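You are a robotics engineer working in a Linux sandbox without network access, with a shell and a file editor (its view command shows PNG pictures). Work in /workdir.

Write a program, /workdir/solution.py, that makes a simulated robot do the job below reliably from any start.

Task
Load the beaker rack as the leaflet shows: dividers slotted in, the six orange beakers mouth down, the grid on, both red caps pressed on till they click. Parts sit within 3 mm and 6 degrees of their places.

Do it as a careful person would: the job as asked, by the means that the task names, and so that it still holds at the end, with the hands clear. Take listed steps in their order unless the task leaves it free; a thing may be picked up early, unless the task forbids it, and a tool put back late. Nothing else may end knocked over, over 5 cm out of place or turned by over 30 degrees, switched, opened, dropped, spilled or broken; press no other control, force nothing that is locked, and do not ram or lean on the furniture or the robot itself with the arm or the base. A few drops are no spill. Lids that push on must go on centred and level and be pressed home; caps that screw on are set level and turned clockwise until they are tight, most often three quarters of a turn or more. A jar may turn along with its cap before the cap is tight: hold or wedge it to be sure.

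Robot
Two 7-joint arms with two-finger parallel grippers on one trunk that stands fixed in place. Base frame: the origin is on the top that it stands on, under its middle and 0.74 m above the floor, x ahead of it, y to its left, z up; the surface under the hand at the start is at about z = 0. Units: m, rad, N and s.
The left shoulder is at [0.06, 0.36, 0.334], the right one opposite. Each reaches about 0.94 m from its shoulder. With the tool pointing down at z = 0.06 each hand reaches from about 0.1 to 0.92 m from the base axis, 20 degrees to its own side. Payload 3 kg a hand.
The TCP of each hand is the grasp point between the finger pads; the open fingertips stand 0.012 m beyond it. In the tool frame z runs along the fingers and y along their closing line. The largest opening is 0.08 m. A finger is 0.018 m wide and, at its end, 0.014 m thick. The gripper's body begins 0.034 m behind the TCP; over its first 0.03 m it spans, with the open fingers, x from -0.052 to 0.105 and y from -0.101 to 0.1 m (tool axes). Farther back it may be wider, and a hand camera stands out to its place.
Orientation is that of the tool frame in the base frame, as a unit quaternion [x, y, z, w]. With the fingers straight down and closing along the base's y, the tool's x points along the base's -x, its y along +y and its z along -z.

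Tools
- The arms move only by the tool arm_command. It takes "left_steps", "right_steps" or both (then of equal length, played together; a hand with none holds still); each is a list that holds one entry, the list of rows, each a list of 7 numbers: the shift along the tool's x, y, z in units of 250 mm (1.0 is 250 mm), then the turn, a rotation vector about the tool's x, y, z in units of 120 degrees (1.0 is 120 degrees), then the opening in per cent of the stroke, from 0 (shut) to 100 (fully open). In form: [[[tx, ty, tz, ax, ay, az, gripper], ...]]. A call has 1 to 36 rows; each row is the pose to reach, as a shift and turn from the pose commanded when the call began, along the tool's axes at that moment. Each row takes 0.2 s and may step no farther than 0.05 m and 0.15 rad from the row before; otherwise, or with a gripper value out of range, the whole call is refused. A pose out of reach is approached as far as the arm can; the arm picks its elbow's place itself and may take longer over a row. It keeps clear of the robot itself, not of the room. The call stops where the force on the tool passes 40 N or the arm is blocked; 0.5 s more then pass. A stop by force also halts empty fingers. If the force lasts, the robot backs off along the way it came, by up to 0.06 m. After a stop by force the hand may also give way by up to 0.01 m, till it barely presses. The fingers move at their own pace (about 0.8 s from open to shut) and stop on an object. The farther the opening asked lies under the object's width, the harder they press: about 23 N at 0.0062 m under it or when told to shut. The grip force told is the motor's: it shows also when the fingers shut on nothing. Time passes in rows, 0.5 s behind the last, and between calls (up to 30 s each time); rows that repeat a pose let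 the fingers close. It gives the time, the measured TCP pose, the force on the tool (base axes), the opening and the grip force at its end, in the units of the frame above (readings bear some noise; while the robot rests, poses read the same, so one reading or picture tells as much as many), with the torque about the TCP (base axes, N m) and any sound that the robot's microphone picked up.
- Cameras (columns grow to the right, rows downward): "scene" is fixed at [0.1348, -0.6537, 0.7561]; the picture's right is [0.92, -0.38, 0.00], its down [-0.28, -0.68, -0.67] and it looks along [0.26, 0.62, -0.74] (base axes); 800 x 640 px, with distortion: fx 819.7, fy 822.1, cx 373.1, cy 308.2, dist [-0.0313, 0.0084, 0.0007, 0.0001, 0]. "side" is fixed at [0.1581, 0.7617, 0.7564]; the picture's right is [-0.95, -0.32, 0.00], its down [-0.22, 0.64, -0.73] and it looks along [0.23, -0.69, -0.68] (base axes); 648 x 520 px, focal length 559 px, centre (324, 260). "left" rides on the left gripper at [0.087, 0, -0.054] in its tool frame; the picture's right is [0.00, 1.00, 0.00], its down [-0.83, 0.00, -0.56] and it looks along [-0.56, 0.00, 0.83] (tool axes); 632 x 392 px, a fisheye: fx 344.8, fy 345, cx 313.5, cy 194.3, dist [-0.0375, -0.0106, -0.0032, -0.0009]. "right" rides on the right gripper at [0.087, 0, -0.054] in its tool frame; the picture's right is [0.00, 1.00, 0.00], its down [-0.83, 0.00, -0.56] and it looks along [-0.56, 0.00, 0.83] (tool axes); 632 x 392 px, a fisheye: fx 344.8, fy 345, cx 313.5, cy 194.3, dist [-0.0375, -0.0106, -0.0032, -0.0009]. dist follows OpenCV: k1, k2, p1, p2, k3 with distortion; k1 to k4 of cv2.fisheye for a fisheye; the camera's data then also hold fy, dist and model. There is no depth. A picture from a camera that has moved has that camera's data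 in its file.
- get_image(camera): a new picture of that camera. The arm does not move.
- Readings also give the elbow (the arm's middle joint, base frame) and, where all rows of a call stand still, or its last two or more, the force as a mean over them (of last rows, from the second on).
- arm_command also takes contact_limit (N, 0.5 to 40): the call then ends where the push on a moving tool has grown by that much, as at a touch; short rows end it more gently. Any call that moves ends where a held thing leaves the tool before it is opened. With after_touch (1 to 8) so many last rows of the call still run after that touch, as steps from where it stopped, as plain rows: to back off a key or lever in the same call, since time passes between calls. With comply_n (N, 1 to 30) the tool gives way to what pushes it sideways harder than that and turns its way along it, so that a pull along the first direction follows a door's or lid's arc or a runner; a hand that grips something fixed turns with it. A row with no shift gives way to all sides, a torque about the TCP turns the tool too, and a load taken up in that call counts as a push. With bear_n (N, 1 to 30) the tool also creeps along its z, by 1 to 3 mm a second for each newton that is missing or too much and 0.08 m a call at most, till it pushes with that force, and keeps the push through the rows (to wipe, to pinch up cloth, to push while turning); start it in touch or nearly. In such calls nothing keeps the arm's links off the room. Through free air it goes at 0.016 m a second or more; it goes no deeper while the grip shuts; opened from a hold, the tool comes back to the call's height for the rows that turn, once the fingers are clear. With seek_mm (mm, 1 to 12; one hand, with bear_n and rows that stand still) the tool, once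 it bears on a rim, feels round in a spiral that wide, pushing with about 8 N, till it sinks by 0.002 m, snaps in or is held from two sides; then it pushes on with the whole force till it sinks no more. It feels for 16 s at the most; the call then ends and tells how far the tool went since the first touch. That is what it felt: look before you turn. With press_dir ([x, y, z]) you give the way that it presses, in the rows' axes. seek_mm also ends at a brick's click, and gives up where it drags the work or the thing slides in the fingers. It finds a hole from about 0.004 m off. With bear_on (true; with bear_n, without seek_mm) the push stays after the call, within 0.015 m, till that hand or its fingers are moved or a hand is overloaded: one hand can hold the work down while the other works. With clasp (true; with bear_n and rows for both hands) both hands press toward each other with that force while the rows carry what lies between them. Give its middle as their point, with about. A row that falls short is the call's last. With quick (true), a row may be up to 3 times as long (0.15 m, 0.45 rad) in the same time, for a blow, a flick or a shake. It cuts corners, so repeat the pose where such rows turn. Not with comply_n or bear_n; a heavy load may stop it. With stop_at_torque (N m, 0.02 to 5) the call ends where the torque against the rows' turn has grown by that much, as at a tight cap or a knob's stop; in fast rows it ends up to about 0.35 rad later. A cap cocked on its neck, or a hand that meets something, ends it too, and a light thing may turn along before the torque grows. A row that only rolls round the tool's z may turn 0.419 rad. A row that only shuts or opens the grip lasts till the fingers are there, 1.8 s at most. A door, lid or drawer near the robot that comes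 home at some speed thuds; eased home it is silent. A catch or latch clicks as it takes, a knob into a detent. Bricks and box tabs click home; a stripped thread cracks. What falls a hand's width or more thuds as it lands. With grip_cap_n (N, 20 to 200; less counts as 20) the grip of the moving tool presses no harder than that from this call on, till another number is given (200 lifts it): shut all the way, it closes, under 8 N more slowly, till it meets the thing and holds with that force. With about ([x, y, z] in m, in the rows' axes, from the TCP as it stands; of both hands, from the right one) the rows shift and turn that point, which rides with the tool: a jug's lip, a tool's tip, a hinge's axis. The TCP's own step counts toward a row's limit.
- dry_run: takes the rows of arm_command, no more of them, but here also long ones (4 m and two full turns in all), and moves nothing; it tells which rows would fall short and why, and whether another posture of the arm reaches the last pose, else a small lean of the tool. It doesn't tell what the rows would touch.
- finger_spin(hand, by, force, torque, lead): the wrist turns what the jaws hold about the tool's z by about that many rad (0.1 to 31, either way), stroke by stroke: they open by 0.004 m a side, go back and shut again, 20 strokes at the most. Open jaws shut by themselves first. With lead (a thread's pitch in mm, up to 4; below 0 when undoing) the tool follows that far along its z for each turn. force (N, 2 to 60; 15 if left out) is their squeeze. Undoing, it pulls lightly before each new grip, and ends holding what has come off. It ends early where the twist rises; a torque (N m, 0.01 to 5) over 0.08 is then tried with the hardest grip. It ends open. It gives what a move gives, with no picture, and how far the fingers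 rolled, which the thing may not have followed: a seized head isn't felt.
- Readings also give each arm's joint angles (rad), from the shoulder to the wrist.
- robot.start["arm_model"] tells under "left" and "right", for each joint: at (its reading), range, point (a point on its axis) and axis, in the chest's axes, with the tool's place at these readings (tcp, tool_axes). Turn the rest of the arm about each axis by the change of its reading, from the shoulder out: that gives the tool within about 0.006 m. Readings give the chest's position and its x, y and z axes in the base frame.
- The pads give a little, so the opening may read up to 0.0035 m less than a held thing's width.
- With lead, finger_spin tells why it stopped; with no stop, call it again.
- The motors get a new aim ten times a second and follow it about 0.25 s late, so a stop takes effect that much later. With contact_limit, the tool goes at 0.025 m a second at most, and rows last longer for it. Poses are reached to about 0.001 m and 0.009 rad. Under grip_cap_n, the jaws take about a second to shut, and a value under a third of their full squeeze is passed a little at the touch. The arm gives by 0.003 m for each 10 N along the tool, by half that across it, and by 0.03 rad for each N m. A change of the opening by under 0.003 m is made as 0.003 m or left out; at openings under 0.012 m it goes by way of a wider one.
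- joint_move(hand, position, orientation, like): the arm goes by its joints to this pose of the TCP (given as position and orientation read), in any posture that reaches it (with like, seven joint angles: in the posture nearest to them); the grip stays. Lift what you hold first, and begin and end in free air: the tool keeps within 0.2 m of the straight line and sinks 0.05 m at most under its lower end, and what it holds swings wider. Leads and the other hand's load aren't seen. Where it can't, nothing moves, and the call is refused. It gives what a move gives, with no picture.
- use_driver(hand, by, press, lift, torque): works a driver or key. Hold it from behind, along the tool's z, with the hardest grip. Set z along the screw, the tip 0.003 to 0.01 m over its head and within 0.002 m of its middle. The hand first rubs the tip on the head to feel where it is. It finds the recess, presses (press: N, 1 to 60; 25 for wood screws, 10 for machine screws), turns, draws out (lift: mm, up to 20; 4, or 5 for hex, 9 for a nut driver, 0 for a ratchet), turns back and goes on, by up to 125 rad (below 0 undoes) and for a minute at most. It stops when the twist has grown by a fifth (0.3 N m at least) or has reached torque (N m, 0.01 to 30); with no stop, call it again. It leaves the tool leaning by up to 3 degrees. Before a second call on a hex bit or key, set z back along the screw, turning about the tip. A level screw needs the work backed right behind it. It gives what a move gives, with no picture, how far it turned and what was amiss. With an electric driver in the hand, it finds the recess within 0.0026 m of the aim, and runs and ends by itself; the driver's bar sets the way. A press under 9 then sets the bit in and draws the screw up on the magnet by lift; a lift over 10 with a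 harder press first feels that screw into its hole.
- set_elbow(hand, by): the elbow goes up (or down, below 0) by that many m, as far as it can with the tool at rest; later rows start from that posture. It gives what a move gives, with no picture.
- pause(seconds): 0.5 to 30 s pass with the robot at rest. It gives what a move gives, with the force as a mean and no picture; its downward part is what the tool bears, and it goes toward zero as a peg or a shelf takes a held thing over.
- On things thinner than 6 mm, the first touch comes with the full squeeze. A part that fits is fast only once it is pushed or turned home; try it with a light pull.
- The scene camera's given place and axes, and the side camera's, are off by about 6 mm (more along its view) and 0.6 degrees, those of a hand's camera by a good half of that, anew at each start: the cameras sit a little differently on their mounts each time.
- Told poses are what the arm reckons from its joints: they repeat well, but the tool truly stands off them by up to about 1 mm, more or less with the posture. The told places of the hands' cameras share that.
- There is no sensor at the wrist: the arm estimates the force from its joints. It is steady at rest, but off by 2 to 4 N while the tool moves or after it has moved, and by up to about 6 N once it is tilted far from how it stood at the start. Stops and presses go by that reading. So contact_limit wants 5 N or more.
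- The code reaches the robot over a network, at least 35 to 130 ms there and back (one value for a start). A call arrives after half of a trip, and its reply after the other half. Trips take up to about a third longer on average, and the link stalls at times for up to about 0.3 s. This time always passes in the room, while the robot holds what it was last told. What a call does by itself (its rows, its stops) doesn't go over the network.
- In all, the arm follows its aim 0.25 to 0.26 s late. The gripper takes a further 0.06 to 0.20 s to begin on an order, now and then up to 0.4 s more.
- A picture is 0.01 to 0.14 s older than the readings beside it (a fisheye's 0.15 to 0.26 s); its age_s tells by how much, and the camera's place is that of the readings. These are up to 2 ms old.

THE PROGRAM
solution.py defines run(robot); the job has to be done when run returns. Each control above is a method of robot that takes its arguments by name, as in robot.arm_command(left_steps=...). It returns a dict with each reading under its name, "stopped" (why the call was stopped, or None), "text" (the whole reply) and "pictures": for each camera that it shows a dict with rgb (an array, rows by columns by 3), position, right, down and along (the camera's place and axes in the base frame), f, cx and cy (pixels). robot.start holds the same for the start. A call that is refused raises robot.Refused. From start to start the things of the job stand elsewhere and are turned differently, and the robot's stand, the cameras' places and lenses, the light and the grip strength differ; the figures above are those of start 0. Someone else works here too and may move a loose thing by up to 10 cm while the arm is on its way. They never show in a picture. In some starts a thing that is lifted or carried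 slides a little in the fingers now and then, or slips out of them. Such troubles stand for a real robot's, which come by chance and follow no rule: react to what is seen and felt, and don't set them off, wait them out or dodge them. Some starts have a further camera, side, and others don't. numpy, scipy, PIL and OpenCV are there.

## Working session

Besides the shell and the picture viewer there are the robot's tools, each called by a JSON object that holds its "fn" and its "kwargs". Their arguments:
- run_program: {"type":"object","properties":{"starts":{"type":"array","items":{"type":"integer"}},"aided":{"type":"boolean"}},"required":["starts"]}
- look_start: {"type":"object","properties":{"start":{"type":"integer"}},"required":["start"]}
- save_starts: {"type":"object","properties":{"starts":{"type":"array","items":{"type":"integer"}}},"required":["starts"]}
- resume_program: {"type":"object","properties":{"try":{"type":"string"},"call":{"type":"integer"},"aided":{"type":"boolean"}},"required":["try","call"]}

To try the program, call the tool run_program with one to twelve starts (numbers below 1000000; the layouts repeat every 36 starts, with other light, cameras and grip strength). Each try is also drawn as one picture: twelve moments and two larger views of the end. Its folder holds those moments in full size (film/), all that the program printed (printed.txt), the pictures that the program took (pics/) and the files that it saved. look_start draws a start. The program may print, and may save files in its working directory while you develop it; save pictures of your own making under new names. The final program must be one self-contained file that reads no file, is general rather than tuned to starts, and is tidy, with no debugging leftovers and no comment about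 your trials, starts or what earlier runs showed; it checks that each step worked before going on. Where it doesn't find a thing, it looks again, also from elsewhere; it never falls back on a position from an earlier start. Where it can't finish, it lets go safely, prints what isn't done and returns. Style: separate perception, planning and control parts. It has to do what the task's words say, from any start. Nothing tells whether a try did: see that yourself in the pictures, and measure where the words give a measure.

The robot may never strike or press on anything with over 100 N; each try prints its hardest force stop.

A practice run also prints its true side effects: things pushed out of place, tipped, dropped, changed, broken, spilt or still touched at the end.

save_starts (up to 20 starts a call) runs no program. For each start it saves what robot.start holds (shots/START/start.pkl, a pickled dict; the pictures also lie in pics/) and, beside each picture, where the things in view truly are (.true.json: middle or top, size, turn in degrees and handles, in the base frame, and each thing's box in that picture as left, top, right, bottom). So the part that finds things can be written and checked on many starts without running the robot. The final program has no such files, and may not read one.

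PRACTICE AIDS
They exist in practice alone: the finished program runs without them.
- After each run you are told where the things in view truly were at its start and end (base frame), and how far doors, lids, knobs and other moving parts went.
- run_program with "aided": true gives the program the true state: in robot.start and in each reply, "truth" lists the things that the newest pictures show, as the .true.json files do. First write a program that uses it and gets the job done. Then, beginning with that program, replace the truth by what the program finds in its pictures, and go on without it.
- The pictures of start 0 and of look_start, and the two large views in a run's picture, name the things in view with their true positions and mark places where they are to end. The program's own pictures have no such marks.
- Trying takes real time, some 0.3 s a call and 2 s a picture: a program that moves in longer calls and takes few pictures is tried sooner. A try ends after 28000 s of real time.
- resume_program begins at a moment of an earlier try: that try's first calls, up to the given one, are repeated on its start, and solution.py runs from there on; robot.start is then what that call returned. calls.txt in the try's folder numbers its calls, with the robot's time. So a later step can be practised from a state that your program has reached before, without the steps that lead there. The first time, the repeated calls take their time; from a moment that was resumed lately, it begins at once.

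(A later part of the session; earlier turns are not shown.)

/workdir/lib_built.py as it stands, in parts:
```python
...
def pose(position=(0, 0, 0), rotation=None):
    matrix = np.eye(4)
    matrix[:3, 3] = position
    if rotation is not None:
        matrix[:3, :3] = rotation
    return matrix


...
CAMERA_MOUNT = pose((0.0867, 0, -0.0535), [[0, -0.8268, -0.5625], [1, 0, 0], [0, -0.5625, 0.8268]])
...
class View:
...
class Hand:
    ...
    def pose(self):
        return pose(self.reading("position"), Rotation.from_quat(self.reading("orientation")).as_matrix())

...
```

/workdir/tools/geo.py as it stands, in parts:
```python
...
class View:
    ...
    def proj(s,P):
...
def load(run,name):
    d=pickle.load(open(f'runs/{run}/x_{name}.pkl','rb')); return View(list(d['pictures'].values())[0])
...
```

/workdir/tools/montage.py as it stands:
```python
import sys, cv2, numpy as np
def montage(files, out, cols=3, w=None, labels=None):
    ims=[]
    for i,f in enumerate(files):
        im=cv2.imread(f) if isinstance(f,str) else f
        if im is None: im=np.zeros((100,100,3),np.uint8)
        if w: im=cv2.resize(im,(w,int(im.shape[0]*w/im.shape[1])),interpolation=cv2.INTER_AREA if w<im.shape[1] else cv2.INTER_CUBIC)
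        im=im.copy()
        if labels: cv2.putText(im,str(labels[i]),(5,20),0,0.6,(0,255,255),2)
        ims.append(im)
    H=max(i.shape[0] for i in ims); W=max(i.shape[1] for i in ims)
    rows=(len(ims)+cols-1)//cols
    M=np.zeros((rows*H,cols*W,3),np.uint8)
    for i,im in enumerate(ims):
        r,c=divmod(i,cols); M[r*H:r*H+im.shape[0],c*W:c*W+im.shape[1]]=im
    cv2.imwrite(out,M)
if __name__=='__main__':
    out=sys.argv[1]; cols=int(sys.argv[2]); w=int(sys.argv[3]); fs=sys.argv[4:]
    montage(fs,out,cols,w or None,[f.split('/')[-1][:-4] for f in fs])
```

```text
truly, at the start (base frame, m): small blue beaker rack middle [0.272, 0.008, 0.057], turned 124.0 degrees; long divider middle [0.335, 0.228, 0.036], turned 0.0 degrees; short divider middle [0.335, 0.28, 0.036], turned 0.0 degrees; short divider middle [0.335, 0.332, 0.036], turned 0.0 degrees; orange beaker middle [0.209, -0.186, 0.04], turned -14.0 degrees; orange beaker middle [0.2, -0.293, 0.04], turned -29.0 degrees; orange beaker middle [0.32, -0.181, 0.04], turned -7.0 degrees; orange beaker middle [0.314, -0.312, 0.04], turned -12.0 degrees; orange beaker middle [0.416, -0.181, 0.04], turned 10.0 degrees; orange beaker middle [0.402, -0.268, 0.04], turned 32.0 degrees; hold-down grid middle [0.474, 0.053, 0.014], turned -91.0 degrees; red locking cap middle [0.608, 0.294, 0.01], turned 132.0 degrees; red locking cap middle [0.49, 0.25, 0.01], turned -56.0 degrees; beaker rack leaflet middle [0.636, -0.014, 0.133], turned -89.0 degrees; knurled brass nozzle middle [0.479, 0.595, 0.02], turned 0.0 degrees
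truly, at the end (base frame, m): small blue beaker rack middle [0.272, 0.008, 0.057], turned 124.0 degrees; long divider middle [0.335, 0.228, 0.036], turned 0.0 degrees; short divider middle [0.335, 0.28, 0.036], turned 0.0 degrees; short divider middle [0.335, 0.332, 0.036], turned 0.0 degrees; orange beaker middle [0.209, -0.186, 0.04], turned -14.0 degrees; orange beaker middle [0.2, -0.293, 0.04], turned -29.0 degrees; orange beaker middle [0.32, -0.181, 0.04], turned -7.0 degrees; orange beaker middle [0.314, -0.312, 0.04], turned -12.0 degrees; orange beaker middle [0.416, -0.181, 0.04], turned 10.0 degrees; orange beaker middle [0.402, -0.268, 0.04], turned 32.0 degrees; hold-down grid middle [0.474, 0.053, 0.014], turned -91.0 degrees; red locking cap middle [0.608, 0.294, 0.01], turned 132.0 degrees; red locking cap middle [0.49, 0.25, 0.01], turned -56.0 degrees; spacer sleeve middle [0.315, 0.595, 0.015], turned 0.0 degrees; knurled brass nozzle middle [0.431, 0.595, 0.02], turned 0.0 degrees; black thumb nut middle [0.373, 0.595, 0.009], turned 0.0 degrees
survey right [ 0.164 -0.01   0.133  1.974  0.148  1.681  0.281] (np.float64(0.0008912795877046535), np.float64(0.006331434847355251))
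survey right [ 0.239 -0.576  0.182  2.515  0.279  1.691  0.335] (np.float64(0.00047775278724114837), np.float64(0.006331434847355246))
cal right [ 0.319 -0.124  0.639  2.545  0.545  0.871  0.906] (np.float64(0.0004614204966983188), np.float64(0.0030148385474273297))
cal right [ 0.529 -0.396  0.682  2.798  0.384  0.696  0.349] (np.float64(0.00041028182982020536), np.float64(0.0036871338815970037))
cal right [ 0.459  0.316  0.609  2.131 -0.159  1.285  0.134] (np.float64(0.00033781605272726337), np.float64(0.0035312740877228442))
cal right [ 0.492 -0.365  0.499  2.615  0.038  0.96  -0.901] (np.float64(0.00044297345419717465), np.float64(0.006351477691738714))
cal right [ 0.618 -0.08   0.288  2.58   0.042  0.642 -1.923] (np.float64(0.0005644020890999777), np.float64(0.004511767202303846))
cal right [ 0.735 -0.129  0.307  2.758 -0.194  0.265 -2.615] (np.float64(0.00040929812734294814), np.float64(0.0019278964183165094))
survey left [ 0.133 -0.014  0.164  1.977  0.15   1.677  0.274] (np.float64(0.0006849764702291738), np.float64(0.004078434934517405))
survey left [ 0.211 -0.581  0.202  2.513  0.288  1.695  0.318] (np.float64(0.0004396786963297488), np.float64(0.004542774682832992))
cal left [ 0.278 -0.173  0.66   2.585  0.583  0.885  0.876] (np.float64(0.00025193860688257403), np.float64(0.0008067881553227556))
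cal left [ 0.515 -0.452  0.693  2.834  0.438  0.716  0.311] (np.float64(0.00046058282225099783), np.float64(0.002083780400463614))
cal left [ 0.412  0.278  0.632  2.182 -0.15   1.267  0.124] (np.float64(0.0005767064942309452), np.float64(0.0018892522331847412))
cal left [ 0.483 -0.412  0.487  2.656  0.063  0.965 -0.927] (np.float64(0.00044370792218272065), np.float64(0.0030238479478869175))
cal left [ 0.623 -0.12   0.258  2.625  0.058  0.634 -1.941] (np.float64(0.00027568309218290355), np.float64(0.0057322136109390085))
cal left [ 0.764 -0.168  0.262  2.801 -0.168  0.26  -2.634] (np.float64(0.0005257326906382039), np.float64(0.0035714237293736455))

start 23: the program ran to its end; ended at 93 s after 38 calls; force stops 0; side effects: none; picture: runs/007_start23/film.png
truly, at the start (base frame, m): small blue beaker rack middle [0.319, -0.119, 0.057], turned -90.0 degrees; long divider middle [0.335, 0.078, 0.036], turned 0.0 degrees; short divider middle [0.335, 0.13, 0.036], turned 0.0 degrees; short divider middle [0.335, 0.182, 0.036], turned 0.0 degrees; orange beaker middle [0.177, -0.194, 0.04], turned -8.0 degrees; orange beaker middle [0.253, -0.344, 0.04], turned -13.0 degrees; orange beaker middle [0.363, -0.321, 0.04], turned 6.0 degrees; orange beaker middle [0.283, -0.437, 0.04], turned -21.0 degrees; orange beaker middle [0.462, -0.293, 0.04], turned 16.0 degrees; orange beaker middle [0.459, -0.386, 0.04], turned -31.0 degrees; hold-down grid middle [0.477, -0.105, 0.014], turned -92.0 degrees; red locking cap middle [0.476, 0.195, 0.01], turned -151.0 degrees; red locking cap middle [0.539, 0.097, 0.01], turned -128.0 degrees; beaker rack leaflet middle [0.649, -0.239, 0.133], turned -90.0 degrees
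truly, at the end (base frame, m): small blue beaker rack middle [0.319, -0.119, 0.057], turned -90.0 degrees; long divider middle [0.335, 0.078, 0.036], turned 0.0 degrees; short divider middle [0.335, 0.13, 0.036], turned 0.0 degrees; short divider middle [0.335, 0.182, 0.036], turned 0.0 degrees; orange beaker middle [0.177, -0.194, 0.04], turned -8.0 degrees; orange beaker middle [0.253, -0.344, 0.04], turned -13.0 degrees; orange beaker middle [0.363, -0.321, 0.04], turned 6.0 degrees; orange beaker middle [0.283, -0.437, 0.04], turned -21.0 degrees; orange beaker middle [0.462, -0.293, 0.04], turned 16.0 degrees; orange beaker middle [0.459, -0.386, 0.04], turned -31.0 degrees; hold-down grid middle [0.477, -0.105, 0.014], turned -92.0 degrees; red locking cap middle [0.476, 0.195, 0.01], turned -151.0 degrees; red locking cap middle [0.539, 0.097, 0.01], turned -128.0 degrees; grey wash arm middle [0.255, 0.67, 0.011], turned -90.0 degrees; spacer sleeve middle [0.315, 0.445, 0.015], turned 0.0 degrees; knurled brass nozzle middle [0.431, 0.445, 0.02], turned 0.0 degrees
survey right [ 0.093 -0.01   0.204  1.972  0.148  1.681  0.276] (np.float64(0.00037423193044502885), np.float64(0.0032602962586636432))
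survey right [ 0.176 -0.581  0.236  2.513  0.295  1.7    0.305] (np.float64(0.0009393619958798113), np.float64(0.003260296258663711))
cal right [ 0.134 -0.347  0.522  2.751  0.648  0.922  0.81 ] (np.float64(0.0004204890801778433), np.float64(0.002746969618375937))
no route right [ 0.24999747 -0.13485217  0.198004  ] (array([ 0.24732362, -0.00208822]), array([ 0.035, -1.   ]))
cal right [ 0.204  0.096  0.546  2.388 -0.049  1.197  0.042] (np.float64(0.0003217126844934146), np.float64(0.0012331931598765415))
cal right [ 0.342 -0.597  0.353  2.817  0.072  1.004 -0.946] (np.float64(0.0009380859846407063), np.float64(0.006012580495158401))
cal right [ 0.527 -0.283  0.052  2.803  0.026  0.616 -1.936] (np.float64(0.0004719954819060397), np.float64(0.0050474256935182735))
cal right [ 0.682 -0.333  0.04   2.972 -0.279  0.262 -2.562] (np.float64(0.0004460703915113825), np.float64(0.003532817040050823))
survey left [ 0.37  -0.009 -0.073  1.972  0.15   1.684  0.274] (np.float64(0.00033290640409635116), np.float64(0.00300406046036174))
survey left [ 0.447 -0.564  0.     2.519  0.222  1.667  0.414] (np.float64(0.0006737555954277637), np.float64(0.00300406046036164))
cal left [0.613 0.225 0.394 2.154 0.321 0.894 1.103] (np.float64(0.00028610724161117184), np.float64(0.004859093791259507))
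cal left [ 0.681  0.021  0.468  2.433 -0.017  0.689  0.609] (np.float64(0.0005059048600909867), np.float64(0.002507844061153427))
cal left [ 0.731  0.627  0.419  1.611 -0.208  1.484  0.147] (np.float64(0.0001825838146215608), np.float64(0.004997307635529899))
cal left [ 0.524  0.035  0.51   2.225 -0.175  1.014 -0.723] (np.float64(0.0006163366940325498), np.float64(0.005724376453763423))
cal left [ 0.466  0.255  0.501  2.171 -0.175  0.754 -1.738] (np.float64(0.00063171775021757), np.float64(0.004585877493148584))
cal left [ 0.449  0.213  0.597  2.347 -0.506  0.408 -2.403] (np.float64(0.0002827675647085819), np.float64(0.0033849439591300255))

start 27: the program ran to its end; ended at 97 s after 40 calls; force stops 0; side effects: none; picture: runs/007_start27/film.png
truly, at the start (base frame, m): small blue beaker rack middle [0.228, -0.017, 0.057], turned -127.0 degrees; long divider middle [0.335, 0.178, 0.036], turned 0.0 degrees; short divider middle [0.335, 0.23, 0.036], turned 0.0 degrees; short divider middle [0.335, 0.282, 0.036], turned 0.0 degrees; orange beaker middle [0.175, -0.241, 0.04], turned -27.0 degrees; orange beaker middle [0.265, -0.248, 0.04], turned 22.0 degrees; orange beaker middle [0.352, -0.216, 0.04], turned 7.0 degrees; orange beaker middle [0.36, -0.341, 0.04], turned 7.0 degrees; orange beaker middle [0.479, -0.174, 0.04], turned -29.0 degrees; orange beaker middle [0.504, -0.331, 0.04], turned -8.0 degrees; hold-down grid middle [0.482, 0.033, 0.014], turned -88.0 degrees; red locking cap middle [0.529, 0.238, 0.01], turned 97.0 degrees; red locking cap middle [0.35, 0.362, 0.01], turned -176.0 degrees; beaker rack leaflet middle [0.66, -0.041, 0.133], turned -89.0 degrees; steel rinse arm middle [0.36, 0.465, 0.007], turned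 0.0 degrees; knurled brass nozzle middle [0.479, 0.545, 0.02], turned 0.0 degrees
truly, at the end (base frame, m): small blue beaker rack middle [0.228, -0.017, 0.057], turned -127.0 degrees; long divider middle [0.335, 0.178, 0.036], turned 0.0 degrees; short divider middle [0.335, 0.23, 0.036], turned 0.0 degrees; short divider middle [0.335, 0.282, 0.036], turned 0.0 degrees; orange beaker middle [0.175, -0.241, 0.04], turned -27.0 degrees; orange beaker middle [0.265, -0.248, 0.04], turned 22.0 degrees; orange beaker middle [0.352, -0.216, 0.04], turned 7.0 degrees; orange beaker middle [0.36, -0.341, 0.04], turned 7.0 degrees; orange beaker middle [0.479, -0.174, 0.04], turned -29.0 degrees; orange beaker middle [0.504, -0.331, 0.04], turned -8.0 degrees; hold-down grid middle [0.482, 0.033, 0.014], turned -88.0 degrees; red locking cap middle [0.529, 0.238, 0.01], turned 97.0 degrees; spacer sleeve middle [0.315, 0.545, 0.015], turned 0.0 degrees; knurled brass nozzle middle [0.431, 0.545, 0.02], turned 0.0 degrees; black thumb nut middle [0.373, 0.545, 0.009], turned 0.0 degrees; knurled brass nozzle middle [0.479, 0.545, 0.02], turned 0.0 degrees
survey right [ 0.18  -0.01   0.117  1.972  0.15   1.684  0.278] (np.float64(0.00020034421333920235), np.float64(0.004584241391954264))
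survey right [ 0.281 -0.569  0.143  2.513  0.269  1.688  0.351] (np.float64(0.0006697043337904548), np.float64(0.00300406046036164))
cal right [ 0.4   -0.269  0.623  2.667  0.637  0.913  0.829] (np.float64(0.0007927709275027548), np.float64(0.003139828030873566))
cal right [ 0.67  -0.564  0.66   2.916  0.499  0.749  0.283] (np.float64(0.00036621636600340856), np.float64(0.005547382456105532))
cal right [ 0.503  0.185  0.616  2.29  -0.098  1.225  0.086] (np.float64(0.00034135574259339075), np.float64(0.003234315417185906))
cal right [ 0.639 -0.503  0.422  2.737  0.073  0.983 -0.944] (np.float64(0.00031931009295240115), np.float64(0.004243434200358079))
cal right [ 0.801 -0.199  0.161  2.71   0.051  0.63  -1.943] (np.float64(0.00028475661887233987), np.float64(0.00487159064669328))
cal right [ 0.956 -0.248  0.152  2.89  -0.199  0.251 -2.615] (np.float64(0.000818487671734683), np.float64(0.002676945603315257))
survey left [ 0.148 -0.01   0.147  1.972  0.15   1.684  0.274] (np.float64(0.0004137283032659179), np.float64(0.0036085104782291144))
survey left [ 0.223 -0.576  0.192  2.513  0.284  1.696  0.325] (np.float64(0.0002685444990579861), np.float64(0.0036085104782290316))
cal left [ 0.342 -0.171  0.719  2.576  0.588  0.89   0.867] (np.float64(0.0004241208377279173), np.float64(0.0034984105024882836))
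cal left [ 0.595 -0.461  0.737  2.827  0.469  0.721  0.29 ] (np.float64(0.0004950012424321583), np.float64(0.0049310751739571335))
cal left [ 0.485  0.295  0.686  2.175 -0.169  1.271  0.145] (np.float64(0.0004379309073592906), np.float64(0.004568556136878995))
cal left [ 0.557 -0.412  0.536  2.646  0.084  0.97  -0.942] (np.float64(0.0008763085675922086), np.float64(0.004754654011403492))
cal left [ 0.693 -0.117  0.314  2.618  0.059  0.635 -1.937] (np.float64(0.00014858589409448512), np.float64(0.0024676165815835597))
cal left [ 0.834 -0.162  0.318  2.796 -0.157  0.257 -2.642] (np.float64(7.072920766615903e-05), np.float64(0.0011441141479988726))

start 35: the program ran to its end; ended at 94 s after 40 calls; force stops 0; side effects: none; picture: runs/007_start35/film.png
truly, at the start (base frame, m): small blue beaker rack middle [0.2, -0.004, 0.056], turned 56.0 degrees; long divider middle [0.335, 0.178, 0.036], turned 0.0 degrees; short divider middle [0.335, 0.23, 0.036], turned 0.0 degrees; short divider middle [0.335, 0.282, 0.036], turned 0.0 degrees; orange beaker middle [0.266, -0.212, 0.04], turned 3.0 degrees; orange beaker middle [0.132, -0.229, 0.04], turned -23.0 degrees; orange beaker middle [0.349, -0.216, 0.04], turned -4.0 degrees; orange beaker middle [0.332, -0.342, 0.04], turned -27.0 degrees; orange beaker middle [0.486, -0.215, 0.04], turned 30.0 degrees; orange beaker middle [0.466, -0.326, 0.04], turned -29.0 degrees; hold-down grid middle [0.475, -0.02, 0.014], turned -90.0 degrees; red locking cap middle [0.233, 0.288, 0.01], turned -3.0 degrees; red locking cap middle [0.45, 0.302, 0.01], turned -73.0 degrees; beaker rack leaflet middle [0.648, -0.101, 0.133], turned -92.0 degrees; knurled brass nozzle middle [0.479, 0.545, 0.02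], turned 0.0 degrees
truly, at the end (base frame, m): small blue beaker rack middle [0.2, -0.004, 0.056], turned 56.0 degrees; long divider middle [0.335, 0.178, 0.036], turned 0.0 degrees; short divider middle [0.335, 0.23, 0.036], turned 0.0 degrees; short divider middle [0.335, 0.282, 0.036], turned 0.0 degrees; orange beaker middle [0.266, -0.212, 0.04], turned 3.0 degrees; orange beaker middle [0.132, -0.229, 0.04], turned -23.0 degrees; orange beaker middle [0.349, -0.216, 0.04], turned -4.0 degrees; orange beaker middle [0.332, -0.342, 0.04], turned -27.0 degrees; orange beaker middle [0.486, -0.215, 0.04], turned 30.0 degrees; orange beaker middle [0.466, -0.326, 0.04], turned -29.0 degrees; hold-down grid middle [0.475, -0.02, 0.014], turned -90.0 degrees; red locking cap middle [0.233, 0.288, 0.01], turned -3.0 degrees; red locking cap middle [0.45, 0.302, 0.01], turned -73.0 degrees; spacer sleeve middle [0.315, 0.545, 0.015], turned 0.0 degrees; knurled brass nozzle middle [0.431, 0.545, 0.02], turned 0.0 degrees; black thumb nut middle [0.373, 0.545, 0.009], turned 0.0 degrees
survey right [ 0.168 -0.012  0.127  1.974  0.148  1.679  0.272] (np.float64(0.0004653230604020862), np.float64(0.0045427746828328765))
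survey right [ 0.272 -0.574  0.15   2.513  0.269  1.686  0.342] (np.float64(0.0004935316858999779), np.float64(0.004542774682832977))
cal right [ 0.424 -0.274  0.677  2.662  0.653  0.922  0.806] (np.float64(0.0004725070462294005), np.float64(0.006119077263668882))
cal right [ 0.707 -0.569  0.705  2.908  0.527  0.764  0.26 ] (np.float64(0.0006451283044063935), np.float64(0.004661987791430539))
cal right [ 0.531  0.197  0.672  2.285 -0.115  1.232  0.099] (np.float64(0.0004530245045349679), np.float64(0.0036604728504169774))
cal right [ 0.651 -0.515  0.492  2.735  0.112  0.986 -0.974] (np.float64(0.0003979147562108807), np.float64(0.007785120559435997))
cal right [ 0.812 -0.201  0.234  2.71   0.077  0.628 -1.963] (np.float64(0.0002845536509257945), np.float64(0.0021417353400915453))
cal right [ 0.988 -0.248  0.209  2.889 -0.147  0.253 -2.651] (np.float64(0.00037616838821734805), np.float64(0.002558164847251051))
survey left [ 0.148 -0.009  0.147  1.97   0.15   1.686  0.276] (np.float64(0.0002731425087607135), np.float64(0.003004060460361738))
survey left [ 0.225 -0.576  0.19   2.512  0.284  1.696  0.325] (np.float64(0.0003304432852511848), np.float64(0.0036085104782290316))
cal left [ 0.368 -0.264  0.742  2.641  0.658  0.923  0.813] (np.float64(0.00040943283637839454), np.float64(0.0017061588319514606))
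cal left [ 0.67  -0.564  0.747  2.89   0.557  0.759  0.237] (np.float64(0.0004285763486580347), np.float64(0.0056059688047560225))
cal left [ 0.487  0.223  0.728  2.264 -0.14   1.239  0.119] (np.float64(0.0011151174609612567), np.float64(0.0050064750602863695))
cal left [ 0.634 -0.496  0.517  2.714  0.117  0.983 -0.976] (np.float64(0.000552595816563828), np.float64(0.0036957325675541176))
cal left [ 0.789 -0.182  0.267  2.691  0.082  0.625 -1.967] (np.float64(0.0006139661867664503), np.float64(0.004419986662673936))
cal left [ 0.955 -0.229  0.255  2.864 -0.143  0.258 -2.648] (np.float64(0.0005879544744743887), np.float64(0.004945543483572068))
```

```bash
cd /workdir && ls runs/007_start9/pics | head -50 | tr '\n' ' '; python3 - <<'E'
import sys; sys.path.insert(0,'tools')
from montage import montage
import glob
fs=[];lb=[]
for s in (0,2,4,23):
    r=sorted(glob.glob(f'runs/007_start{s}/pics/*right.png')); l=sorted(glob.glob(f'runs/007_start{s}/pics/*left.png'))
    r=[f for f in r if '000_' not in f]; l=[f for f in l if '000_' not in f]
    fs+=[r[0],r[1],l[0],l[1]]; lb+=[s]*4
montage(fs,'tmp/a.png',4,480,lb)
E
```

```text
000_left.json 000_left.png 000_right.json 000_right.png 000_scene.json 000_scene.png 000_side.json 000_side.png 008_right.json 008_right.png 010_right.json 010_right.png 013_right.json 013_right.png 015_right.json 015_right.png 018_right.json 018_right.png 020_right.json 020_right.png 023_right.json 023_right.png 025_right.json 025_right.png 031_left.json 031_left.png 033_left.json 033_left.png 036_left.json 036_left.png 038_left.json 038_left.png 041_left.json 041_left.png 043_left.json 043_left.png 046_left.json 046_left.png 048_left.json 048_left.png 
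```

View /workdir/tmp/a.png

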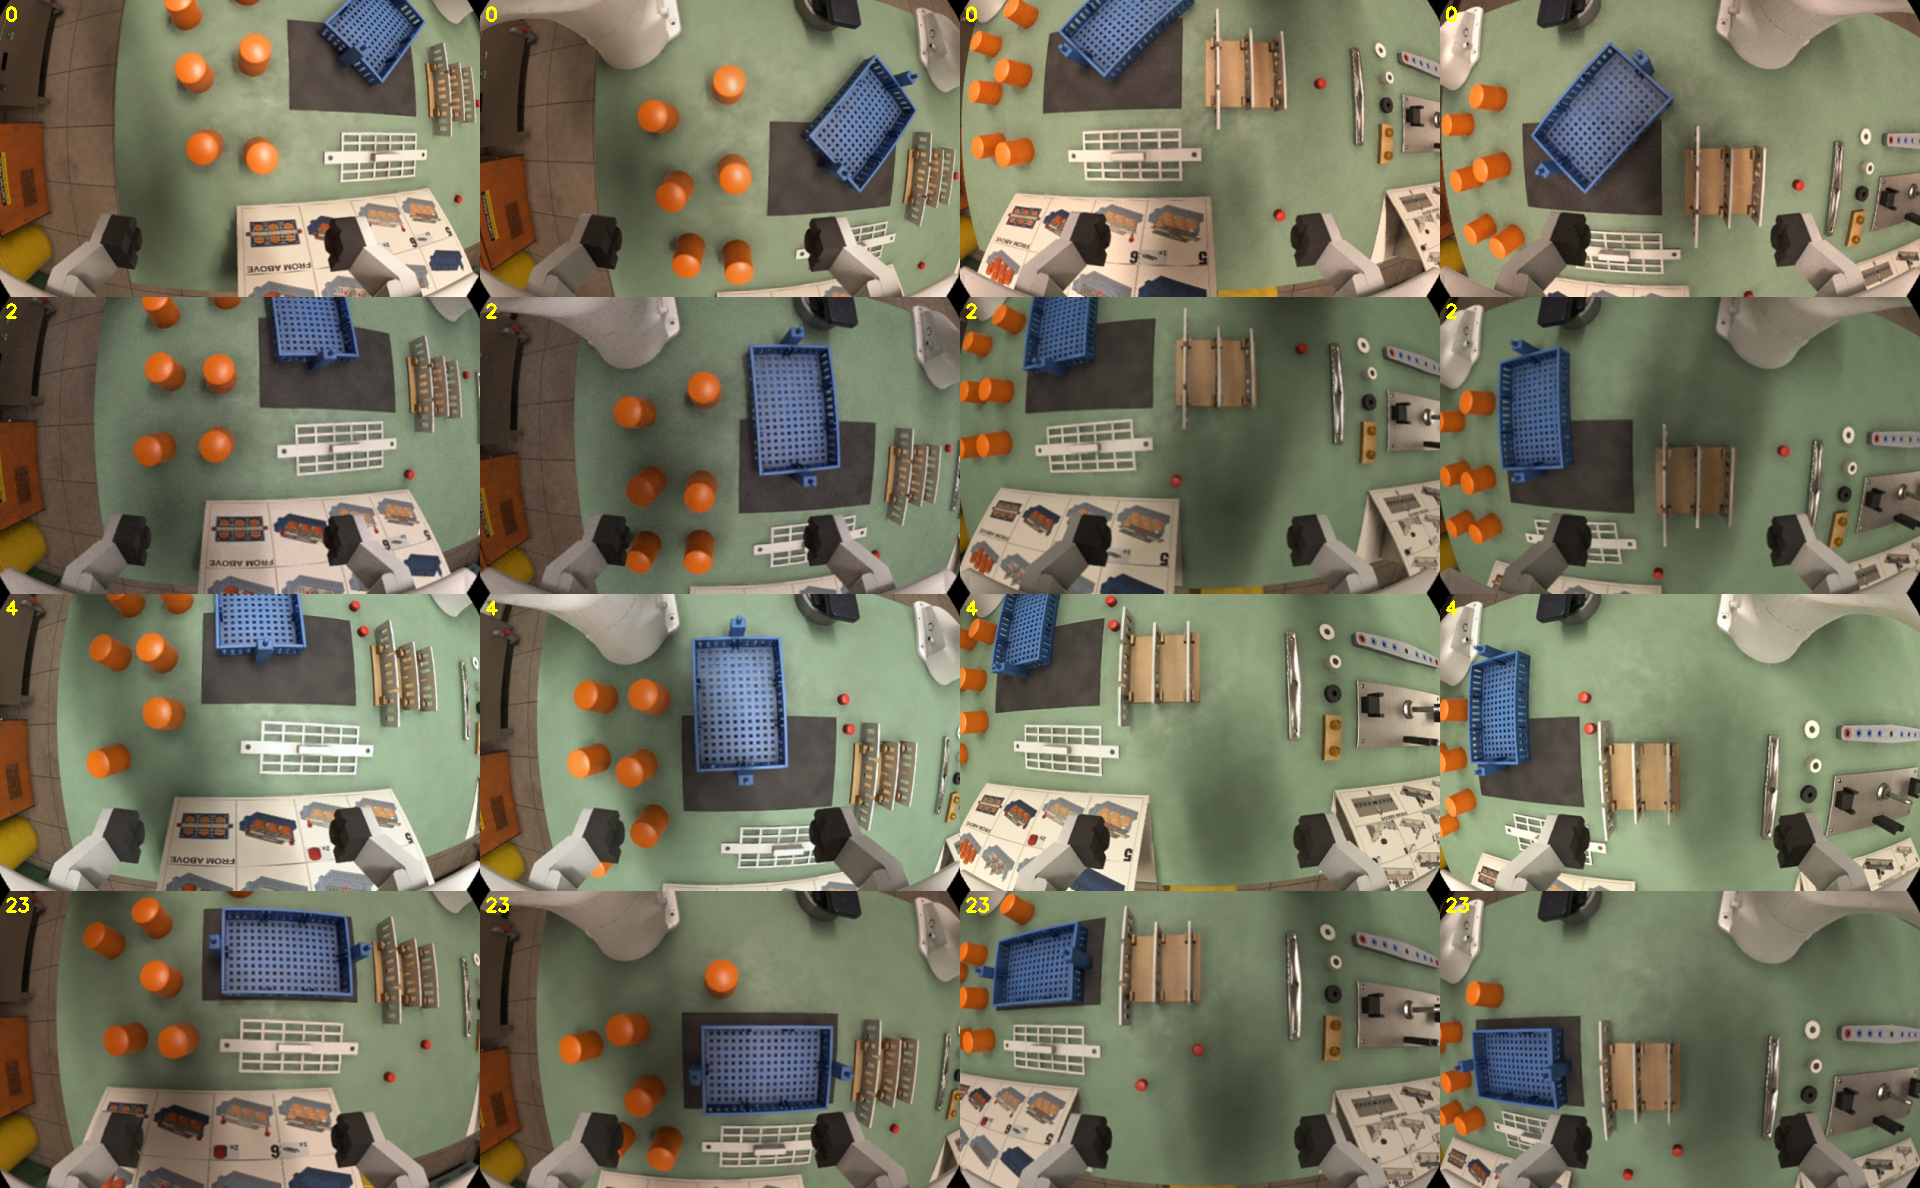

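```bash
cd /workdir && cat > tools/data.py <<'E'
"""Loads recorded tries as views."""
import pickle, glob, json, cv2, numpy as np, sys
import lib_built as L
def log(run): return pickle.load(open(f'/workdir/runs/{run}/log.pkl','rb'))
def pictures(run):
    """(side, picture, readings) for each get_image of the run"""
    lg=log(run); files=[f for f in sorted(glob.glob(f'/workdir/runs/{run}/pics/*.png')) if '/000_' not in f]
    out=[]; last=lg[0][2]; k=0
    for name,kw,rep in lg[1:]:
        if name=='get_image' and 'pictures' in rep:
            side=kw['camera']; p=dict(rep['pictures'][side]); p['rgb']=cv2.imread(files[k])[...,::-1].copy(); p['file']=files[k]; k+=1
            out.append((side,p,last))
        elif 'left_position' in rep: last=rep
    return out
def truth(run):
    T={}
    for t in log(run)[0][2].get('truth',[]): T.setdefault(t['name'],[]).append(t)
    return T
def view(side,p,rd,mount=None):
    axes=np.array([p['right'],p['down'],p['along']]).T
    turned=L.Rotation.from_matrix(axes@L.CAMERA_MOUNT[:3,:3].T).as_matrix()
    return L.View(p,L.pose(rd[f'{side}_position'],turned),L.CAMERA_MOUNT if mount is None else mount,rd[f'{side}_width'])
def views(run,side=None):
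    return [view(*x) for x in pictures(run) if side in (None,x[0])]
E
cat > tmp/col.py <<'E'
import sys; sys.path.insert(0,'tools')
from data import *
from geo import View as GV
np.set_printoptions(precision=2,suppress=True,linewidth=200)
def hsv(c): 
    h=cv2.cvtColor(np.float32(c)[None,None]/255,cv2.COLOR_RGB2HSV)[0,0]; return '%3.0f/%.2f/%.2f'%tuple(h)
for s in (8,9,15,23,27,35):
    run=f'007_start{s}'; T=truth(run); P=pictures(run)
    for i in (0,[k for k,x in enumerate(P) if x[0]=='left'][0]):
        v=GV(P[i][1]); im=cv2.blur(v.rgb,(3,3))
        def at(p):
            u=v.proj(np.array(p,float)).round().astype(int)
            return hsv(im[u[1],u[0]]) if 0<=u[0]<632 and 0<=u[1]<392 else '-'*13
        H=cv2.cvtColor(np.float32(v.rgb)/255,cv2.COLOR_RGB2HSV); g=(H[...,0]>70)&(H[...,0]<170)&(H[...,1]>0.1)
        b=T['orange beaker'][2]['centre']; c=T['red locking cap'][0]['centre']; gr=T['hold-down grid'][0]['centre']; d=T['long divider'][0]['centre']
        print(s,P[i][0][0],'table',hsv(np.median(v.rgb[g],0)),'btop',at([*b[:2],.08]),'bside',at([*b[:2],.02]),'cap',at(c),'grid',at([gr[0],gr[1]+.07,.005]),'wood',at([d[0],d[1]+.09,.008]),'div',at([d[0],d[1],.064]))
E
python3 tmp/col.py; python3 - <<'E'
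import sys; sys.path.insert(0,'tools')
from montage import montage
import glob
fs=[];lb=[]
for s in (1,3,5,8,15,35):
    l=sorted(glob.glob(f'runs/007_start{s}/pics/*left.png'));l=[f for f in l if '000_' not in f]
    fs+=[l[0]]; lb+=[s]
montage(fs,'tmp/a.png',3,632,lb)
E
```

```text
8 r table  77/0.24/0.41 btop  22/0.77/0.84 bside  21/0.62/0.86 cap   5/0.75/0.73 grid  33/0.18/0.82 wood  34/0.38/0.38 div  29/0.29/0.47
8 l table  88/0.25/0.37 btop  26/0.93/0.74 bside  25/0.95/0.50 cap   8/0.55/0.70 grid  44/0.15/0.69 wood  34/0.46/0.47 div  41/0.17/0.59
9 r table  93/0.23/0.46 btop  23/0.52/0.95 bside  23/0.61/0.93 cap   7/0.79/0.40 grid  42/0.13/0.81 wood  37/0.34/0.36 div  44/0.15/0.57
9 l table  75/0.24/0.45 btop  24/0.88/0.95 bside  23/0.93/0.61 cap   5/0.65/0.53 grid  27/0.21/0.74 wood  30/0.49/0.67 div  27/0.22/0.77
15 r table  82/0.22/0.59 btop  30/0.57/1.00 bside  29/0.55/0.99 cap   9/0.72/0.68 grid  60/0.07/1.00 wood  33/0.34/0.54 div  33/0.24/0.78
15 l table  84/0.23/0.50 btop  26/0.90/0.96 bside  24/0.92/0.62 cap   5/0.65/0.60 grid  32/0.18/0.69 wood  30/0.50/0.51 div  32/0.23/0.66
23 r table  81/0.22/0.50 btop  21/0.78/0.86 bside  21/0.81/0.73 cap   5/0.78/0.63 grid  28/0.17/0.90 wood  30/0.37/0.42 div  29/0.19/0.79
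23 l table  86/0.22/0.44 btop  25/0.90/0.94 bside  24/0.91/0.61 cap   6/0.63/0.60 grid  33/0.15/0.84 wood  30/0.42/0.65 div  60/0.15/0.56
27 r table  77/0.21/0.60 btop  26/0.61/1.00 bside  26/0.60/1.00 cap   9/0.78/0.45 grid  60/0.01/1.00 wood  29/0.34/0.56 div  32/0.27/0.55
27 l table  87/0.20/0.56 btop  27/0.76/1.00 bside  25/0.91/0.80 cap   5/0.69/0.67 grid  29/0.14/0.91 wood  31/0.43/0.73 div  30/0.15/0.96
35 r table  84/0.22/0.50 btop  22/0.55/0.94 bside  22/0.64/0.92 cap   6/0.76/0.64 grid  35/0.13/0.90 wood  33/0.35/0.44 div  33/0.24/0.51
35 l table  89/0.21/0.55 btop  29/0.86/1.00 bside  25/0.91/0.76 cap   5/0.63/0.77 grid  52/0.09/1.00 wood  33/0.43/0.73 div  32/0.19/0.80
```

View /workdir/tmp/a.png

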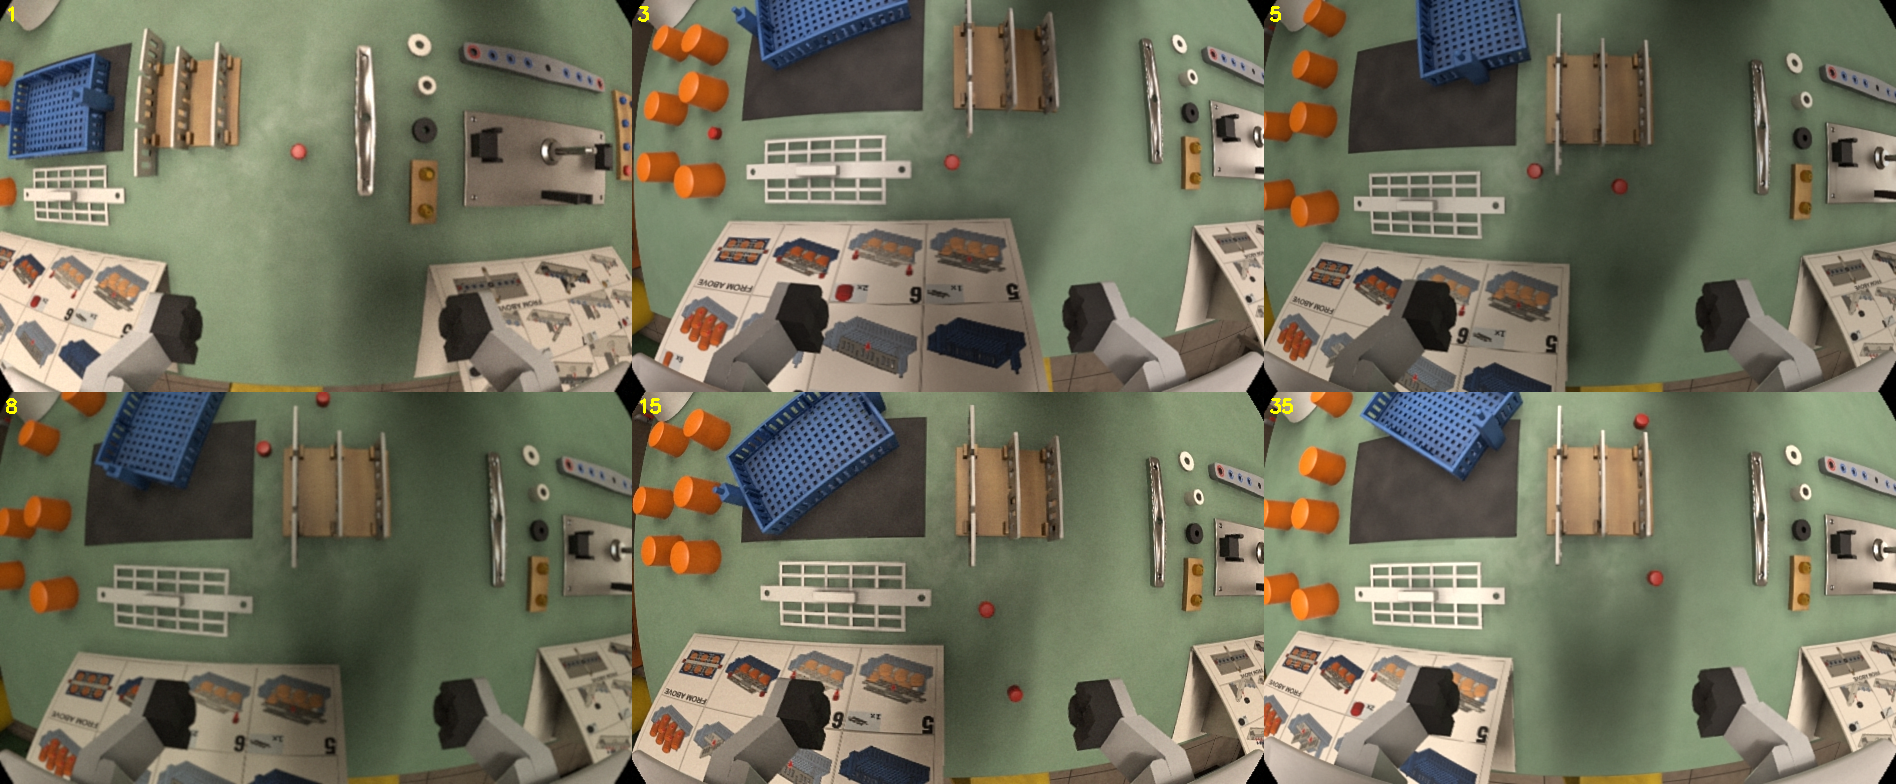

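```bash
cd /workdir && python3 - <<'E'
import sys; sys.path.insert(0,'tools')
from geo import *
from montage import montage
ims=[load('004_start6',n).rgb[...,::-1] for n in ('rack1','grid1','div2','div4','beak1','cap0')]+[load('005_start6',n).rgb[...,::-1] for n in ('owndiv0','held0','grip0')]
montage(ims,'tmp/a.png',3,632)
E
```

```text
(no output)
```

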